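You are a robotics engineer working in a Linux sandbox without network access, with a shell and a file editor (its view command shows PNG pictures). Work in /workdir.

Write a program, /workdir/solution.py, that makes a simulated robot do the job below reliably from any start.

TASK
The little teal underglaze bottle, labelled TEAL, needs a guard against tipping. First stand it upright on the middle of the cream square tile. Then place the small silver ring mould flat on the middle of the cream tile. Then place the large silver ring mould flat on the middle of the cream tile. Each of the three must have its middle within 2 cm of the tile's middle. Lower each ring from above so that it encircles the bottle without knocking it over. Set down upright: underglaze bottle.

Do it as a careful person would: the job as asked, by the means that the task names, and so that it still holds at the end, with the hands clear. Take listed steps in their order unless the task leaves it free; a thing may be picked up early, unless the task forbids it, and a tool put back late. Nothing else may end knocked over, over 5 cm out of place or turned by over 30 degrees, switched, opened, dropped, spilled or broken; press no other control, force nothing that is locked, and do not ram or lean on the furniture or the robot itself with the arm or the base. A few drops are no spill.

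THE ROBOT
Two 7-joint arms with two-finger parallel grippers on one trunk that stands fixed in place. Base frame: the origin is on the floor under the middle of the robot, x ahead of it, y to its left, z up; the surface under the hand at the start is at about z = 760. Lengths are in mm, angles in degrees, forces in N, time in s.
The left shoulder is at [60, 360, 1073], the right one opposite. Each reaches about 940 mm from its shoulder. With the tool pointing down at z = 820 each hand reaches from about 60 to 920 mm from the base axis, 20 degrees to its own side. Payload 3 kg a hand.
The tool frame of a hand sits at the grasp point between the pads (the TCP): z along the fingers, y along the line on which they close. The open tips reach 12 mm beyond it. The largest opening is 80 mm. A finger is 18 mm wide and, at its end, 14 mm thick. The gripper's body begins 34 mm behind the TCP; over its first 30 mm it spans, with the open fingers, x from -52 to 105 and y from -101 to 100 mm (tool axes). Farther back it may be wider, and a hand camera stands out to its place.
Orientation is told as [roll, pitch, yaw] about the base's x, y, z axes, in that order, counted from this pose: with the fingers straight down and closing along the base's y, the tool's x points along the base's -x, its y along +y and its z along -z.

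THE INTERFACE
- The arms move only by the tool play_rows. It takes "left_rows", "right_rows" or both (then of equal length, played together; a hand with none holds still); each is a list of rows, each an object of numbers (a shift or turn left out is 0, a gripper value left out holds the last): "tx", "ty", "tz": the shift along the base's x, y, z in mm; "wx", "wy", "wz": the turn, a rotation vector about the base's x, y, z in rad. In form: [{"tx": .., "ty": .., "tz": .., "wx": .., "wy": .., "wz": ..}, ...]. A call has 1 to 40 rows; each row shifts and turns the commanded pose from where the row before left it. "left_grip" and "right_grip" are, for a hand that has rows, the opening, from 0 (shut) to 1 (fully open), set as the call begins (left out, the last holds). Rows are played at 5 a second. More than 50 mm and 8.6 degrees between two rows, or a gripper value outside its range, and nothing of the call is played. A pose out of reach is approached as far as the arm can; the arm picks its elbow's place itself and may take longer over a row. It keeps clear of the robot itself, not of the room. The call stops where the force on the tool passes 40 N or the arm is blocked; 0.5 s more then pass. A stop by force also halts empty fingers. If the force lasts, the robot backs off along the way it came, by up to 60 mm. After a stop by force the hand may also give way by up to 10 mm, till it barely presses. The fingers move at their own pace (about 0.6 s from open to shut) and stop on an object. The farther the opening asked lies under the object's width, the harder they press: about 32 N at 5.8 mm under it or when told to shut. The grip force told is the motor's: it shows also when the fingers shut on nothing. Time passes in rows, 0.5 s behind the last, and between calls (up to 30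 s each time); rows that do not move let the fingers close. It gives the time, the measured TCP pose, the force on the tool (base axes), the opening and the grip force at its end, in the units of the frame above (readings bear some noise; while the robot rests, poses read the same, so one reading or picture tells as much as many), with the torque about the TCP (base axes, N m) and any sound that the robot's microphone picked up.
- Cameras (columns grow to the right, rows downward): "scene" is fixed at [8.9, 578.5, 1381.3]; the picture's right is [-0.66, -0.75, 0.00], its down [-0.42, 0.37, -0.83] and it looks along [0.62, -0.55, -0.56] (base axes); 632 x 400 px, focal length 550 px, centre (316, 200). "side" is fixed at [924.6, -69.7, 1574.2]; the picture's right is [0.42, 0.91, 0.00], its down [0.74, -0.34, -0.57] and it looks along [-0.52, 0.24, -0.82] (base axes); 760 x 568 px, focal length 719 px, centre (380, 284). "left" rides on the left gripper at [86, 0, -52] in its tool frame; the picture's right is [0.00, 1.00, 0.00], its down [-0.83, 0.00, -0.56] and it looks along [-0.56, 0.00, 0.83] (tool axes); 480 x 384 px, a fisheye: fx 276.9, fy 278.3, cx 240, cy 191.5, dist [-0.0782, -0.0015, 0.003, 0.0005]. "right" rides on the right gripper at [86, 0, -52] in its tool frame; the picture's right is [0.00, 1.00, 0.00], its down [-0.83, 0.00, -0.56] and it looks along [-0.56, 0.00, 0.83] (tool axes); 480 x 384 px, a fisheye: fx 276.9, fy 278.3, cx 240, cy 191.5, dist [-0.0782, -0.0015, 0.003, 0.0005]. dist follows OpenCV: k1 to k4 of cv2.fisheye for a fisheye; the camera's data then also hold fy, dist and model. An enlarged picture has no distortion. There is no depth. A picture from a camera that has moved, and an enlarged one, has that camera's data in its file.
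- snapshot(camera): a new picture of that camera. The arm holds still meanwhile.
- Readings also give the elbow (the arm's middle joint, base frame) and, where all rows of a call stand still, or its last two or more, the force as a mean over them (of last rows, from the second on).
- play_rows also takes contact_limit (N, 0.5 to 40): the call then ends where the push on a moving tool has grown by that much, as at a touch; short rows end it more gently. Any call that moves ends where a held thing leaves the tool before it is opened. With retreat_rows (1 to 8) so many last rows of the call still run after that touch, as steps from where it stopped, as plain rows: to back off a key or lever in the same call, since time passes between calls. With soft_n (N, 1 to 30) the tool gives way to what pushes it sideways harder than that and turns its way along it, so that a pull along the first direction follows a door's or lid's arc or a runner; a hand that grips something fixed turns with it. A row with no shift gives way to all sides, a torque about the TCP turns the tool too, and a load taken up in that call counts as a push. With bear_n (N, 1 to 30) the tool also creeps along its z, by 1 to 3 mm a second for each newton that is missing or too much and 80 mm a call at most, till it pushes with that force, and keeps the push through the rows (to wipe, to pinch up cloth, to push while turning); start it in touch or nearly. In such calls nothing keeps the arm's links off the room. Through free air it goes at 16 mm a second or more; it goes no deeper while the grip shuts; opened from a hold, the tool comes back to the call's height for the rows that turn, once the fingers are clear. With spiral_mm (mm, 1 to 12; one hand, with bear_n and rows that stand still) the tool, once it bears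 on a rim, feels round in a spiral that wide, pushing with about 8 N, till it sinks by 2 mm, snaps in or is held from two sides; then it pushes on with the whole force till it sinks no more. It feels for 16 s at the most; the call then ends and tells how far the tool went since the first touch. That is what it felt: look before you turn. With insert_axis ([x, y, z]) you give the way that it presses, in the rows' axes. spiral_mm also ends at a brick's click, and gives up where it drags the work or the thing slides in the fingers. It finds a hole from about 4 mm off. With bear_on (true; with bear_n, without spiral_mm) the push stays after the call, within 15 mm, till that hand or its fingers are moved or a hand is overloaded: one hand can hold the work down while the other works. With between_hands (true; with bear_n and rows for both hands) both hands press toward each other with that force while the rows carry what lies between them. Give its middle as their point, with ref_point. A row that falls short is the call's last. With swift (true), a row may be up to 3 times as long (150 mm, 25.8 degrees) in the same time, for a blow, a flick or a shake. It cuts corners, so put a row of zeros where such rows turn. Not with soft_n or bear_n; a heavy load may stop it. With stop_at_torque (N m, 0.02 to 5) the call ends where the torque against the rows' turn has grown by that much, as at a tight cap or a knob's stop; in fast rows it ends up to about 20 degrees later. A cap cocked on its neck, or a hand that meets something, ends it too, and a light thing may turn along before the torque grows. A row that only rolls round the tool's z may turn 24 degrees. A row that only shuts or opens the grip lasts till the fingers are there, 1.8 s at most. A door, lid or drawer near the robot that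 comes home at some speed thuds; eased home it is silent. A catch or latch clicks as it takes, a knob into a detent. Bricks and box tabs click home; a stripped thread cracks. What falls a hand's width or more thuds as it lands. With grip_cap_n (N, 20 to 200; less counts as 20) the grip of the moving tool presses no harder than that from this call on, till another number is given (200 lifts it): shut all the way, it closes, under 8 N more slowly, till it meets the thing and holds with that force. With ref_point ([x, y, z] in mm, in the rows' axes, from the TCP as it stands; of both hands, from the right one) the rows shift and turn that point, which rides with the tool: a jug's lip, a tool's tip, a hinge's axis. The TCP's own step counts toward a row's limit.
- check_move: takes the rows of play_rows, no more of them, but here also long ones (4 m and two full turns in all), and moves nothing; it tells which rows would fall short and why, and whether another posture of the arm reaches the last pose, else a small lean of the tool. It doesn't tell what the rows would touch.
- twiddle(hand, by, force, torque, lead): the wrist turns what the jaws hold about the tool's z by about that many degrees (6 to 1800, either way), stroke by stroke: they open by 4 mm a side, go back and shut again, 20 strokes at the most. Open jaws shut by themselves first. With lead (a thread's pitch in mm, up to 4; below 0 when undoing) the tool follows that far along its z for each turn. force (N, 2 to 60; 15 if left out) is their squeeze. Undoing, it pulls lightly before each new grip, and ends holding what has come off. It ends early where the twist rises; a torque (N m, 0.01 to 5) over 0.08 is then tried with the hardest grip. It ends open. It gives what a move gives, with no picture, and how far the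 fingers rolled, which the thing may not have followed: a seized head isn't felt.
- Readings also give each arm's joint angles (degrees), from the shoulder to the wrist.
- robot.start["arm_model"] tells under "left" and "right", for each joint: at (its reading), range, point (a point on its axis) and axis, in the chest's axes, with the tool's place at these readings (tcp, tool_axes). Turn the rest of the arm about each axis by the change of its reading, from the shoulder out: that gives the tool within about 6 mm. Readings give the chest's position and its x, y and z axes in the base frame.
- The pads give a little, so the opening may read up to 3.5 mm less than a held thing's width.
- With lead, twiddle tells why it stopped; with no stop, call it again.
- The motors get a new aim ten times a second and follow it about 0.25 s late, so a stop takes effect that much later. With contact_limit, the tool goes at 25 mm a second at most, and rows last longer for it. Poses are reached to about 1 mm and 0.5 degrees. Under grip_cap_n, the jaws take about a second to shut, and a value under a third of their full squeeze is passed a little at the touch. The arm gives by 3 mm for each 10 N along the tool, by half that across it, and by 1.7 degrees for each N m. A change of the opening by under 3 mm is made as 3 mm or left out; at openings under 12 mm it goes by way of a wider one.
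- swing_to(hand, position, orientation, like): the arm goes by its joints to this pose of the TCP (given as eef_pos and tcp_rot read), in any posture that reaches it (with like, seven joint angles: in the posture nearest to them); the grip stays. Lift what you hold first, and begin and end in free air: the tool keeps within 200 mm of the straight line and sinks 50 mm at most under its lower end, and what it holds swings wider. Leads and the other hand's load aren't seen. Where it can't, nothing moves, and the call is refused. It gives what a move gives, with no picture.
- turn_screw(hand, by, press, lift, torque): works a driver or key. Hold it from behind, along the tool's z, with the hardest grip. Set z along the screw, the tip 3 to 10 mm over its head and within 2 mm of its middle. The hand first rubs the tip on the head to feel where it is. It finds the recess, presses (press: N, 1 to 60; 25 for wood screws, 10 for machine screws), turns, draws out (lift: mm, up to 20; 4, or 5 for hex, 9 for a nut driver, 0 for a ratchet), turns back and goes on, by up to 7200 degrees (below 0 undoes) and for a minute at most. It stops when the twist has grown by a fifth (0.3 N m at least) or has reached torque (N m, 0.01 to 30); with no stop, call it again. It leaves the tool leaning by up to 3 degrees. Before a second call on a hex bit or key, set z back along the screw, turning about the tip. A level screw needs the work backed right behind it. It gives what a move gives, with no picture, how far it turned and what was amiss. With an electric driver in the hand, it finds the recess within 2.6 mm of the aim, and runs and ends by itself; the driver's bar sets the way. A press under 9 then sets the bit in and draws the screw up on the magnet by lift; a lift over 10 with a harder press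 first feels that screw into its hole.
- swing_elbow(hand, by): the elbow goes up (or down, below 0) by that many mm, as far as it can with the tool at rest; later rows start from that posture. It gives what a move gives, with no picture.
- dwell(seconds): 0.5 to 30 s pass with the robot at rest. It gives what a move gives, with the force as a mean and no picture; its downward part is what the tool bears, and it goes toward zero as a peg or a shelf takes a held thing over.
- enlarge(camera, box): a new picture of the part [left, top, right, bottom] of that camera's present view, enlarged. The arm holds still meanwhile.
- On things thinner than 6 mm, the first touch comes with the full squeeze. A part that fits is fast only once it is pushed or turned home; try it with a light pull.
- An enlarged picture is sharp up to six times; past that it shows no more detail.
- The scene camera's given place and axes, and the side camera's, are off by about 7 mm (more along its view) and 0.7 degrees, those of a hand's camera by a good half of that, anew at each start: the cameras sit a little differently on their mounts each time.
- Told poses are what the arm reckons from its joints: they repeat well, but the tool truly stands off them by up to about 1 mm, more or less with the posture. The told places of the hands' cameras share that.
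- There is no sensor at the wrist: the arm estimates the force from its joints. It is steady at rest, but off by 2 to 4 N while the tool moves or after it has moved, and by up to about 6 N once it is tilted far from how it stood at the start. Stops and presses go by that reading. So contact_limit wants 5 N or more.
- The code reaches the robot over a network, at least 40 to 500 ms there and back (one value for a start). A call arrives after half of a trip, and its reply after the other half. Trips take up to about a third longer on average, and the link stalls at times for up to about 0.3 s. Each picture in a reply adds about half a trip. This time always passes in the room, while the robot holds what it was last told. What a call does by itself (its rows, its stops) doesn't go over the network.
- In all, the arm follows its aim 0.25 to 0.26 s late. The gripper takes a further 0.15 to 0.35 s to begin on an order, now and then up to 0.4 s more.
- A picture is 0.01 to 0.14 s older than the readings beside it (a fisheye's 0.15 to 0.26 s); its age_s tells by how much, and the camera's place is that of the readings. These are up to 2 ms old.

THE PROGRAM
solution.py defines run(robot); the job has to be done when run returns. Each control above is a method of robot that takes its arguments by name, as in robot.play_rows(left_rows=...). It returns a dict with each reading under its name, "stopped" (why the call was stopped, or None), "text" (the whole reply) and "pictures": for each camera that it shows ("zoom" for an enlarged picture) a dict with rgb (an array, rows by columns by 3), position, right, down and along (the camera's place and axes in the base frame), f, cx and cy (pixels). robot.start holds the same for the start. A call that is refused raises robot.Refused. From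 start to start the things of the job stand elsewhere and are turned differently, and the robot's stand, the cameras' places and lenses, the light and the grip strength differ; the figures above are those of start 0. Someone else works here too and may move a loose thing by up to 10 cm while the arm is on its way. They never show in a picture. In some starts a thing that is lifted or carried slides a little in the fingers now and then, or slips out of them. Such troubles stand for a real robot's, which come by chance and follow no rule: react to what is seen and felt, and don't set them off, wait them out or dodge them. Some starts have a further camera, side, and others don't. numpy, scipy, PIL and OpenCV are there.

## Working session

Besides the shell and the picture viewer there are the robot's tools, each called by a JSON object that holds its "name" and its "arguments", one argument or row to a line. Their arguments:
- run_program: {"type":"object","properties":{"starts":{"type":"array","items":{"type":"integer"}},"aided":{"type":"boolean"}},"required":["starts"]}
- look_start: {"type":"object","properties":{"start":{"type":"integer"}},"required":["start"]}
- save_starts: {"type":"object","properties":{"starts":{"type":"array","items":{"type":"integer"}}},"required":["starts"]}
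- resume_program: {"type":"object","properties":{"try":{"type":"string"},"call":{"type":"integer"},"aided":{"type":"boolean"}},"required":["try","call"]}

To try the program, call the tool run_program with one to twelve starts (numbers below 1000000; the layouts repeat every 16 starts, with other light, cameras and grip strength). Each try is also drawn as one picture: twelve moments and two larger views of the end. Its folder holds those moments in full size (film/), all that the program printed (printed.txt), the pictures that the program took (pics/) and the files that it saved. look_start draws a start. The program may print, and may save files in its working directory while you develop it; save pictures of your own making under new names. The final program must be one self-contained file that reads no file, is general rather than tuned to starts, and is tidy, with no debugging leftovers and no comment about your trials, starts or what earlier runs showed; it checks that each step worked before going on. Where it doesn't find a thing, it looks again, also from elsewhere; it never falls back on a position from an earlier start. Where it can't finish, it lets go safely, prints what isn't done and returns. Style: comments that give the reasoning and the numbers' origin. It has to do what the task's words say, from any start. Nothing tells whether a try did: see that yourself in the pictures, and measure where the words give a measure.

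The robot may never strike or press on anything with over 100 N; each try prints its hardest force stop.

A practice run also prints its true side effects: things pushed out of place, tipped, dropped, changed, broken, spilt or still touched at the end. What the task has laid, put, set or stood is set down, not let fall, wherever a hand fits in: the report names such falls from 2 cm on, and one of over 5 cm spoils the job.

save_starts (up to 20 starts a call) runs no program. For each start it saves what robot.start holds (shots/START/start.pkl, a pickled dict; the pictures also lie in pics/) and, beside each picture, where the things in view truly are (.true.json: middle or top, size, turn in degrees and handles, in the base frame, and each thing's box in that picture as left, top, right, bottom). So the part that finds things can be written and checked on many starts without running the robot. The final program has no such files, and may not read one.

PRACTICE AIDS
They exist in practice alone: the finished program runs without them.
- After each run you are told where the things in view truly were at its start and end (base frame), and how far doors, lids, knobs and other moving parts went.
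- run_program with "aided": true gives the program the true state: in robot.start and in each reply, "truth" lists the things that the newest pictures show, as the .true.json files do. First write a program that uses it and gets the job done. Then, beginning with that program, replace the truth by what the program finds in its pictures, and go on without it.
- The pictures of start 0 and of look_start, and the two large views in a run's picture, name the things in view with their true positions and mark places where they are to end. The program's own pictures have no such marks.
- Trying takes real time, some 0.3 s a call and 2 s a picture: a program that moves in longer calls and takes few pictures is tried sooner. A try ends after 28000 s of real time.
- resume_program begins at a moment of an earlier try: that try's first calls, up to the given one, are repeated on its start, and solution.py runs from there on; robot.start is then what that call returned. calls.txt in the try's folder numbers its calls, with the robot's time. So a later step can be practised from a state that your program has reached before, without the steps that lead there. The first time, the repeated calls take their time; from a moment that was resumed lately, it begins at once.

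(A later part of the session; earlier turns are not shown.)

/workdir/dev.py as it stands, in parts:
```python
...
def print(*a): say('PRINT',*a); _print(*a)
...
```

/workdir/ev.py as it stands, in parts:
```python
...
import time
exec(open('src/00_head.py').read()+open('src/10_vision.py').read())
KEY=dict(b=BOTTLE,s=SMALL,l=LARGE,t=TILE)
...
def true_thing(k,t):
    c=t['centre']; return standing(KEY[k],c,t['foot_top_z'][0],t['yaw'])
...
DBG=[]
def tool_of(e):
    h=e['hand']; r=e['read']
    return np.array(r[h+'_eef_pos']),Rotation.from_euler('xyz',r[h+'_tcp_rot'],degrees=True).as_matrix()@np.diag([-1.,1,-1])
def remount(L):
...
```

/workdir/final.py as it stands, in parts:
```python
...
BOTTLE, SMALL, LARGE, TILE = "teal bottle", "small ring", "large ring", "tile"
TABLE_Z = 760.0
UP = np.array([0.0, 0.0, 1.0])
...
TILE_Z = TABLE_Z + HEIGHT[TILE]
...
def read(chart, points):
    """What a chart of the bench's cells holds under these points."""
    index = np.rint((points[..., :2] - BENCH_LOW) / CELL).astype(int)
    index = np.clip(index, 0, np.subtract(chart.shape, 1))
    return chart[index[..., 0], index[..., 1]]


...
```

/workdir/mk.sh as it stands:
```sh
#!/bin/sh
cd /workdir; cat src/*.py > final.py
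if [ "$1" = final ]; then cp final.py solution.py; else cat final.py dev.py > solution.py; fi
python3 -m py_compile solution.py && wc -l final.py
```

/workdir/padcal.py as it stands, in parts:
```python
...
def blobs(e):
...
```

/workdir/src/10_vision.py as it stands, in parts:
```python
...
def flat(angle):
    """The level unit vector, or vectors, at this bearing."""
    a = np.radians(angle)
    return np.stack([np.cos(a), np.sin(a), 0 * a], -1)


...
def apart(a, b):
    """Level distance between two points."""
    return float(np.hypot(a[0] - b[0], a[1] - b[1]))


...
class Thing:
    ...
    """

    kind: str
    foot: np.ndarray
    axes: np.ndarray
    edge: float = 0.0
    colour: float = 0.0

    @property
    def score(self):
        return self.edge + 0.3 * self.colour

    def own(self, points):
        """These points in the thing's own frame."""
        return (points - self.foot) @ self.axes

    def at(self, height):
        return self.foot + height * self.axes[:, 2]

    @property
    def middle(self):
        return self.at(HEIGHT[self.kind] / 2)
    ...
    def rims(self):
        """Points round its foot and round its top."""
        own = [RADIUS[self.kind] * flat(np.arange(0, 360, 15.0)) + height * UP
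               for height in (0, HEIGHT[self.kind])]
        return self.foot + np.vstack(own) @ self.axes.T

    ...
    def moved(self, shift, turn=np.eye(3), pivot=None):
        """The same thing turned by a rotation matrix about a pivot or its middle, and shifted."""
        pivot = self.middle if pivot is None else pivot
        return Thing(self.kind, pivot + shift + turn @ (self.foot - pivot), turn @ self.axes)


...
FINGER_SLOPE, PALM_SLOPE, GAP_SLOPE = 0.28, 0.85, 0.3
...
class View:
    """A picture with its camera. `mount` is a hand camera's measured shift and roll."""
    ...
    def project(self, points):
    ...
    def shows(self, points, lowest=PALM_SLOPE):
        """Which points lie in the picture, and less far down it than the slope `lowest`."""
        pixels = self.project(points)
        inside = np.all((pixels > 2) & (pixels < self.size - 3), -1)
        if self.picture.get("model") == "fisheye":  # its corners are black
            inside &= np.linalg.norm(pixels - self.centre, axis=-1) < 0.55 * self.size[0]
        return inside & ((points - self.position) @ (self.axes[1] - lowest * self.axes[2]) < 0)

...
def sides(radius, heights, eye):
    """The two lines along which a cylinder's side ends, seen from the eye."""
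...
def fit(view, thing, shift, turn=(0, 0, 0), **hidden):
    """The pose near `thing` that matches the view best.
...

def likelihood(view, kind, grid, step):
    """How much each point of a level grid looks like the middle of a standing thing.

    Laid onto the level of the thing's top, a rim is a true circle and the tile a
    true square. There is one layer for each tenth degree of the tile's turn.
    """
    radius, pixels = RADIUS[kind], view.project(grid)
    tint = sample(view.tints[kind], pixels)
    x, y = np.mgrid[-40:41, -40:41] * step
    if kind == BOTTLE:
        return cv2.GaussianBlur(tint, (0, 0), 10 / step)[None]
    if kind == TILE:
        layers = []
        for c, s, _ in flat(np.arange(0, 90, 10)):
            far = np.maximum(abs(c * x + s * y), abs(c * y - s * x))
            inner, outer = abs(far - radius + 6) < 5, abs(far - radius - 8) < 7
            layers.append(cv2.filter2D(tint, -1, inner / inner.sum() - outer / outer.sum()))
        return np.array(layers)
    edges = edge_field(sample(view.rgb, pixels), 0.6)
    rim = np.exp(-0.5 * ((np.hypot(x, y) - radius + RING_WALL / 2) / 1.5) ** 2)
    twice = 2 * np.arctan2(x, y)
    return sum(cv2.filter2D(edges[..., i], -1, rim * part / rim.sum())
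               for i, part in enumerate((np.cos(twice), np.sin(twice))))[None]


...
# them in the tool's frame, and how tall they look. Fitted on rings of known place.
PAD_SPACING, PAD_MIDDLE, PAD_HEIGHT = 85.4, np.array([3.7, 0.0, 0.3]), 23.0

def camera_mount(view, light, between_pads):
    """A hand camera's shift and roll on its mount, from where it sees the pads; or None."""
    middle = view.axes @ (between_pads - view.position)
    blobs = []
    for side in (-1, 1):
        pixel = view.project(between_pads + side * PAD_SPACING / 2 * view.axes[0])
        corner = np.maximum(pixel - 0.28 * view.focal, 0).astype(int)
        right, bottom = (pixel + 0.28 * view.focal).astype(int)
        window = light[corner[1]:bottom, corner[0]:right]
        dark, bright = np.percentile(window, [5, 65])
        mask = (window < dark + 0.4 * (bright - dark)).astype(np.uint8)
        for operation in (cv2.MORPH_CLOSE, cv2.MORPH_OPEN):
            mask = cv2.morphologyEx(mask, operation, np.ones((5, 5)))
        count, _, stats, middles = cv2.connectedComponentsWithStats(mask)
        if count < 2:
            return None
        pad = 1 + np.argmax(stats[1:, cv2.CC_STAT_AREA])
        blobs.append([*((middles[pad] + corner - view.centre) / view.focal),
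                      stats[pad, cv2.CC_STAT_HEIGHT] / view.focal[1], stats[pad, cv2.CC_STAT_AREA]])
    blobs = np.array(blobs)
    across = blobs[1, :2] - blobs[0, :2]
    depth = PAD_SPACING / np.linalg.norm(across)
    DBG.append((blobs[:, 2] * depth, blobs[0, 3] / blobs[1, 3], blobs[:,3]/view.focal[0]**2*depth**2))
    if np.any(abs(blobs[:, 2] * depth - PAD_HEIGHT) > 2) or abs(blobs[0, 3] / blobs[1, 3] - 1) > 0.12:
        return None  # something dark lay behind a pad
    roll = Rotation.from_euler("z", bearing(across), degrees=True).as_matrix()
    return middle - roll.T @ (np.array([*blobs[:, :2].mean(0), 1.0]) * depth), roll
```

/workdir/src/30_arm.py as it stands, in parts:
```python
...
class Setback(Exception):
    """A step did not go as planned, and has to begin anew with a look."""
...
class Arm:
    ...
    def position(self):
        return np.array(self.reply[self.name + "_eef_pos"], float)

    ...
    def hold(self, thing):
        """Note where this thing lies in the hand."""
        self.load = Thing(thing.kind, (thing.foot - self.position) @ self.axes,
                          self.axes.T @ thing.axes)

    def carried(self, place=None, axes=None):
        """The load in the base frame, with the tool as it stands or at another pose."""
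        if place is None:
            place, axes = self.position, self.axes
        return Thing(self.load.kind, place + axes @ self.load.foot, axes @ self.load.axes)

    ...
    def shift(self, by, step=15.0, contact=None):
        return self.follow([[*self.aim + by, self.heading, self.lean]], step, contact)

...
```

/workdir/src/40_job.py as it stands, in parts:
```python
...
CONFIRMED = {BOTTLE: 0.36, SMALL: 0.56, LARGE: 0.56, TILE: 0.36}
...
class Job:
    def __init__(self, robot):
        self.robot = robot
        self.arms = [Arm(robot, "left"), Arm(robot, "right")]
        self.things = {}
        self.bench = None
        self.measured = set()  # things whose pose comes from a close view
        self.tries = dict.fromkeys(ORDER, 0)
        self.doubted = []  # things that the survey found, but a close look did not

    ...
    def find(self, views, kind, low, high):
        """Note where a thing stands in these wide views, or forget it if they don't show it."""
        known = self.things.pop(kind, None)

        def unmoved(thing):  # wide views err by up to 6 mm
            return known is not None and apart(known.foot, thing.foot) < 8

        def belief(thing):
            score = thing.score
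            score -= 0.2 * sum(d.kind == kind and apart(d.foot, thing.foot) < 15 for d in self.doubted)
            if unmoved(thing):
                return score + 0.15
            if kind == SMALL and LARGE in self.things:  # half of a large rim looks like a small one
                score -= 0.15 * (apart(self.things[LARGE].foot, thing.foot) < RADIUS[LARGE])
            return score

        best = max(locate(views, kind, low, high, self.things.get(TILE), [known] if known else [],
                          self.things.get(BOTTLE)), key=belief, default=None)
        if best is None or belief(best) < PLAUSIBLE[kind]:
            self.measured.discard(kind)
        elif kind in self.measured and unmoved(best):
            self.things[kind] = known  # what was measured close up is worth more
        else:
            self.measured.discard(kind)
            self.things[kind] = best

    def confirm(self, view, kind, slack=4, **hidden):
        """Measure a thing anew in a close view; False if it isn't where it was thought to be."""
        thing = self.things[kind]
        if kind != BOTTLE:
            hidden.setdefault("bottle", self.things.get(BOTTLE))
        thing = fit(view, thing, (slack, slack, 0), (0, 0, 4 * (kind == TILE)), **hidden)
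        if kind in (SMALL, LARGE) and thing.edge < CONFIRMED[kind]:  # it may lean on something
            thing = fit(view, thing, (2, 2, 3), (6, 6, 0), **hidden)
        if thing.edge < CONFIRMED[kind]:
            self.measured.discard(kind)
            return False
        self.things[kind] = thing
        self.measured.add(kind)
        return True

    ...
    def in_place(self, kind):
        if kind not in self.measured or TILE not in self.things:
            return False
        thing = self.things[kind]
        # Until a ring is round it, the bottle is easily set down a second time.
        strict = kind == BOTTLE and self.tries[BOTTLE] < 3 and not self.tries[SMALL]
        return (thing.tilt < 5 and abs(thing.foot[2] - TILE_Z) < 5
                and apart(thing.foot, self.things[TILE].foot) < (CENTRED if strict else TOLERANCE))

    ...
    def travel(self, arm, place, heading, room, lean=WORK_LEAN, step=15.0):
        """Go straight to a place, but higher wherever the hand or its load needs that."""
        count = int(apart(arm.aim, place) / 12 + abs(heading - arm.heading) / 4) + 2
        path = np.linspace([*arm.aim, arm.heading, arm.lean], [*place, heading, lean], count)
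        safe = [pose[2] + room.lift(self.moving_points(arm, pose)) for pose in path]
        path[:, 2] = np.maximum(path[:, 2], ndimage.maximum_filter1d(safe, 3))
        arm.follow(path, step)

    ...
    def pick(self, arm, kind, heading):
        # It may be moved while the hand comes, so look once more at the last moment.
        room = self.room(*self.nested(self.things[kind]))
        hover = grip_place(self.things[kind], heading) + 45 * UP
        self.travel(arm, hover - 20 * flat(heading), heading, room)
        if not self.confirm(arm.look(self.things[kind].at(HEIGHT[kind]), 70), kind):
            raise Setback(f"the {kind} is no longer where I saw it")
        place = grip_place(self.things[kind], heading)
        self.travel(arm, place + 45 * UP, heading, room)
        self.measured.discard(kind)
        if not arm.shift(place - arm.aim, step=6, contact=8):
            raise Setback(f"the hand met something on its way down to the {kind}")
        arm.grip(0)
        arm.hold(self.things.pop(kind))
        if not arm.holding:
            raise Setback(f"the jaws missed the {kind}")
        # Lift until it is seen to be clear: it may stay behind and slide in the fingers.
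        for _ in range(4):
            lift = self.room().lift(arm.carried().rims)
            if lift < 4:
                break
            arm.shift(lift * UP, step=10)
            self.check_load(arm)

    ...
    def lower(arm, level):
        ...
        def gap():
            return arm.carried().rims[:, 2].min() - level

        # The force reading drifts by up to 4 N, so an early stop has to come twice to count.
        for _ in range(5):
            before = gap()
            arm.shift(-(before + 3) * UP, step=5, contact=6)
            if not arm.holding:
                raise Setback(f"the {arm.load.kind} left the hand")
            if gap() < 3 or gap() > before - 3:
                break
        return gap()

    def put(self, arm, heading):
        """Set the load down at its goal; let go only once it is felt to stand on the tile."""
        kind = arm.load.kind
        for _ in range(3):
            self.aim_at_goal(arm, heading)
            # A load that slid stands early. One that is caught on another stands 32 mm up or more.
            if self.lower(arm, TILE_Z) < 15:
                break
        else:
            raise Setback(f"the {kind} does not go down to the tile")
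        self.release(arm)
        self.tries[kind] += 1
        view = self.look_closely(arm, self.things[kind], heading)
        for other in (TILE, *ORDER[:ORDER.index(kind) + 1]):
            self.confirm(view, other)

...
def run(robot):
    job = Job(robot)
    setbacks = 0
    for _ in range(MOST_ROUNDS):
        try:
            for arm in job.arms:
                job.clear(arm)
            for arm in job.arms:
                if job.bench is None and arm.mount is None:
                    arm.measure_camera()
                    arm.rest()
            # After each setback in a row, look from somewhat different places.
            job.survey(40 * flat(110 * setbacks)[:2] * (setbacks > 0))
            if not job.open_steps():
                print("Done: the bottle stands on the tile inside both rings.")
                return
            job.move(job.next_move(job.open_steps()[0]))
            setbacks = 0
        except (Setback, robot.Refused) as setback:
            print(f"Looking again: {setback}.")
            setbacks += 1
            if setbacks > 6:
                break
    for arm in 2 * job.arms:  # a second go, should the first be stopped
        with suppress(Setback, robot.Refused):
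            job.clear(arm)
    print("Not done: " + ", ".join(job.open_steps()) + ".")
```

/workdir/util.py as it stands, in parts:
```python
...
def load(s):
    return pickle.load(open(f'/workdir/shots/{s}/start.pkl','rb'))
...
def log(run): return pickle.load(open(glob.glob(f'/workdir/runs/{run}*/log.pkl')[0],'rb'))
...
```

```bash
cd /workdir; python3 - <<'E'
def sub(f,a,b):
    s=open(f).read(); assert s.count(a)==1,(f,a,s.count(a)); open(f,'w').write(s.replace(a,b))
V='src/10_vision.py'; A='src/30_arm.py'; J='src/40_job.py'
sub(V,"85.4, np.array([3.7, 0.0, 0.3]), 23.0","85.4, np.array([4.6, 0.0, -0.6]), 22.6")
sub(V,"    DBG.append((blobs[:, 2] * depth, blobs[0, 3] / blobs[1, 3], blobs[:,3]/view.focal[0]**2*depth**2))\n","")
sub(V,"- 1) > 0.12:","- 1) > 0.15:")
sub(V,'''def likelihood(''','''def fit_closely(view, thing, slack, **hidden):
    """Measure a standing thing in a close view, given its place to within `slack`."""
    # A ring's inner edge can lock onto its outer one, so begin from several sides.
    starts = [thing, *(thing.moved(slack * flat(angle)) for angle in (0, 120, 240))]
    turn = (0, 0, 4 * (thing.kind == TILE))
    return max((fit(view, start, (slack, slack, 0), turn, **hidden) for start in starts),
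               key=lambda found: found.edge)


def likelihood(''')
sub(J,'''        thing = fit(view, thing, (slack, slack, 0), (0, 0, 4 * (kind == TILE)), **hidden)
        if kind in (SMALL, LARGE) and thing.edge < CONFIRMED[kind]:  # it may lean on something
            thing = fit(view, thing, (2, 2, 3), (6, 6, 0), **hidden)
''','''        thing = fit_closely(view, thing, slack, **hidden)
        if kind in (SMALL, LARGE) and thing.edge < CONFIRMED[kind]:  # it may lean on something
            leaning = fit(view, thing, (2, 2, 3), (6, 6, 0), **hidden)
            if leaning.edge > thing.edge + 0.15 and TABLE_Z - 3 < leaning.lowest < TILE_Z + 3:
                thing = leaning
''')
sub(V,'''    @property
    def tilt(self):''','''    @property
    def lowest(self):
        return float(self.rims[:, 2].min())

    @property
    def tilt(self):''')
sub(J,'''            return arm.carried().rims[:, 2].min() - level

        # The force reading drifts by up to 4 N, so an early stop has to come twice to count.
        for _ in range(5):
            before = gap()
            arm.shift(-(before + 3) * UP, step=5, contact=6)
            if not arm.holding:
                raise Setback(f"the {arm.load.kind} left the hand")
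            if gap() < 3 or gap() > before - 3:
                break
        return gap()
''','''            return arm.carried().lowest - level

        # The force reading drifts by up to 4 N, so an early stop has to come twice to count.
        # A stop takes effect 6 mm late: aim just past the level, and then on in short steps.
        for _ in range(6):
            before = gap()
            touched = not arm.shift(-(max(before, 0) + 3) * UP, step=5, contact=6)
            if not arm.holding:
                raise Setback(f"the {arm.load.kind} left the hand")
            if touched and (gap() < 3 or gap() > before - 3) or gap() < -7:
                break
        return gap()
''')
sub(J,'''        """Go straight to a place, but higher wherever the hand or its load needs that."""''','''        """Go straight to a place, but higher wherever the hand or its load needs that.

        A load is kept low all the way, so that it can't fall far.
        """''')
sub(J,'''        path[:, 2] = np.maximum(path[:, 2], ndimage.maximum_filter1d(safe, 3))
''','''        if arm.load is not None:
            path[1:-1, 2] = TABLE_Z
        path[:, 2] = np.maximum(path[:, 2], ndimage.maximum_filter1d(safe, 3))
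''')
sub(J,"if job.bench is None and arm.mount is None:","if arm.mount is None:")
E
./mk.sh; cat > t16.py <<'E'
from ev import *
import sys, collections
rng=np.random.default_rng(0)
inv={v:k for k,v in KEY.items()}
S=collections.defaultdict(list); F=collections.defaultdict(list)
for d in sorted(glob.glob('runs/'+sys.argv[1])):
  run=d[5:]; L=log(run); remount(L)
  for i,e in enumerate(L):
    if e['tag'] not in('look_closely','pick','check_load'): continue
    v=View(e['pic'],e['mount']); T={k:true_thing(inv[k],t) for k,t in e['truth'].items()}
    for k,t in T.items():
        u=v.project(t.middle)
        if np.linalg.norm(u-v.size/2)>0.25*v.size[0] or not v.shows(t.middle): continue
        hid={} if k==BOTTLE else dict(bottle=T.get(BOTTLE))
        if e['tag']=='check_load':
            if k==e['load'][0] or apart(t.foot,tool_of(e)[0])>20 or (k==TILE)!=(e['load'][0]==BOTTLE): continue
            if k==TILE: hid['lowest']=FINGER_SLOPE
        if e['tag']=='pick' and k==TILE: continue
        f=fit_closely(v,t.moved(flat(rng.uniform(0,360))*rng.uniform(0,9)),5,**hid)
        g=fit_closely(v,t.moved(flat(rng.uniform(0,360))*rng.uniform(22,60)),5,**hid)
        key=(inv[k],e['tag'][:5],sum(apart(o.foot,t.foot)<20 for o in T.values()))
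        S[key].append((f.edge,apart(f.foot,t.foot)))
        if apart(g.foot,t.foot)>6: F[key].append(g.edge)
        if apart(f.foot,t.foot)>4 or f.edge<.45: print('bad',run,i,key,f.edge,f.foot-t.foot)
for k in sorted(S): a=np.array(S[k]); print(k,len(a),'edge min/med',a[:,0].min().round(2),np.median(a[:,0]).round(2),'err max',a[:,1].max().round(1),'false',np.sort(F[k])[-3:])
E
time python3 t16.py '01[23]*'
```

```text
1232 final.py
('b', 'check', 3) 18 edge min/med 0.6 0.67 err max 1.9 false [0.16 0.2  0.22]
('b', 'check', 4) 18 edge min/med 0.84 0.87 err max 1.7 false [0.17 0.18 0.23]
('b', 'look_', 1) 16 edge min/med 0.57 0.6 err max 1.6 false [0.14 0.17 0.18]
('b', 'look_', 2) 16 edge min/med 0.49 0.59 err max 2.1 false [0.23 0.24 0.26]
('b', 'look_', 3) 18 edge min/med 0.6 0.66 err max 2.0 false [0.18 0.23 0.24]
('b', 'look_', 4) 18 edge min/med 0.6 0.68 err max 2.2 false [0.23 0.24 0.27]
('b', 'pick', 1) 16 edge min/med 0.63 0.69 err max 1.5 false [0.22 0.23 0.3 ]
('b', 'pick', 3) 1 edge min/med 0.69 0.69 err max 0.3 false [0.15]
('b', 'pick', 4) 1 edge min/med 0.7 0.7 err max 0.5 false [0.16]
('l', 'look_', 1) 19 edge min/med 0.68 0.8 err max 2.2 false [0.08 0.09 0.11]
('l', 'look_', 4) 18 edge min/med 0.68 0.77 err max 2.7 false [0.07]
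('l', 'pick', 1) 20 edge min/med 0.53 0.76 err max 2.4 false [0.12 0.17 0.25]
('l', 'pick', 4) 1 edge min/med 0.75 0.75 err max 0.9 false []
('s', 'check', 4) 18 edge min/med 0.63 0.68 err max 3.6 false [0.09 0.09 0.13]
('s', 'look_', 1) 18 edge min/med 0.72 0.77 err max 2.2 false [0.2  0.2  0.22]
('s', 'look_', 3) 18 edge min/med 0.68 0.73 err max 1.8 false [0.19 0.22 0.29]
('s', 'look_', 4) 18 edge min/med 0.75 0.77 err max 2.9 false [0.06 0.09 0.42]
('s', 'pick', 1) 17 edge min/med 0.72 0.79 err max 2.1 false [0.2  0.21 0.31]
('s', 'pick', 3) 1 edge min/med 0.84 0.84 err max 1.0 false [0.15]
('s', 'pick', 4) 1 edge min/med 0.84 0.84 err max 0.8 false []
('t', 'check', 2) 16 edge min/med 0.64 0.73 err max 3.1 false [0.19 0.24 0.28]
('t', 'look_', 2) 16 edge min/med 0.62 0.66 err max 3.3 false [0.16]
('t', 'look_', 3) 18 edge min/med 0.62 0.67 err max 2.8 false [0.23 0.49 0.67]
('t', 'look_', 4) 18 edge min/med 0.59 0.64 err max 2.6 false [0.23]
real	1m50.922s
user	1m50.908s
sys	0m0.196s
```

```bash
cd /workdir; python3 - <<'E'
def sub(f,a,b):
    s=open(f).read(); assert s.count(a)==1,(f,a,s.count(a)); open(f,'w').write(s.replace(a,b))
J='src/40_job.py'
sub(J,'''            if not arm.holding:
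                raise Setback(f"the {arm.load.kind} left the hand")
            if touched''','''            touched |= arm.position[2] - arm.aim[2] > 1.3  # held up by more than a pose's error
            if not arm.holding:
                raise Setback(f"the {arm.load.kind} left the hand")
            if touched''')
sub(J,'''        self.tries = dict''','''        self.set_down = set()  # things set on the tile; one that merely fell there doesn't count
        self.tries = dict''')
sub(J,"if kind not in self.measured or TILE not in self.things:","if kind not in self.measured & self.set_down or TILE not in self.things:")
sub(J,'''        self.measured.discard(kind)
        if not arm.shift(place''','''        self.set_down.discard(kind)
        if not arm.shift(place''')
sub(J,'''        arm.hold(self.things.pop(kind))
''','''        arm.hold(self.things.pop(kind))
        self.measured.discard(kind)
''')
sub(J,'''        self.tries[kind] += 1
''','''        self.set_down.add(kind)
        self.tries[kind] += 1
''')
E
./mk.sh
```

```text
1236 final.py
```

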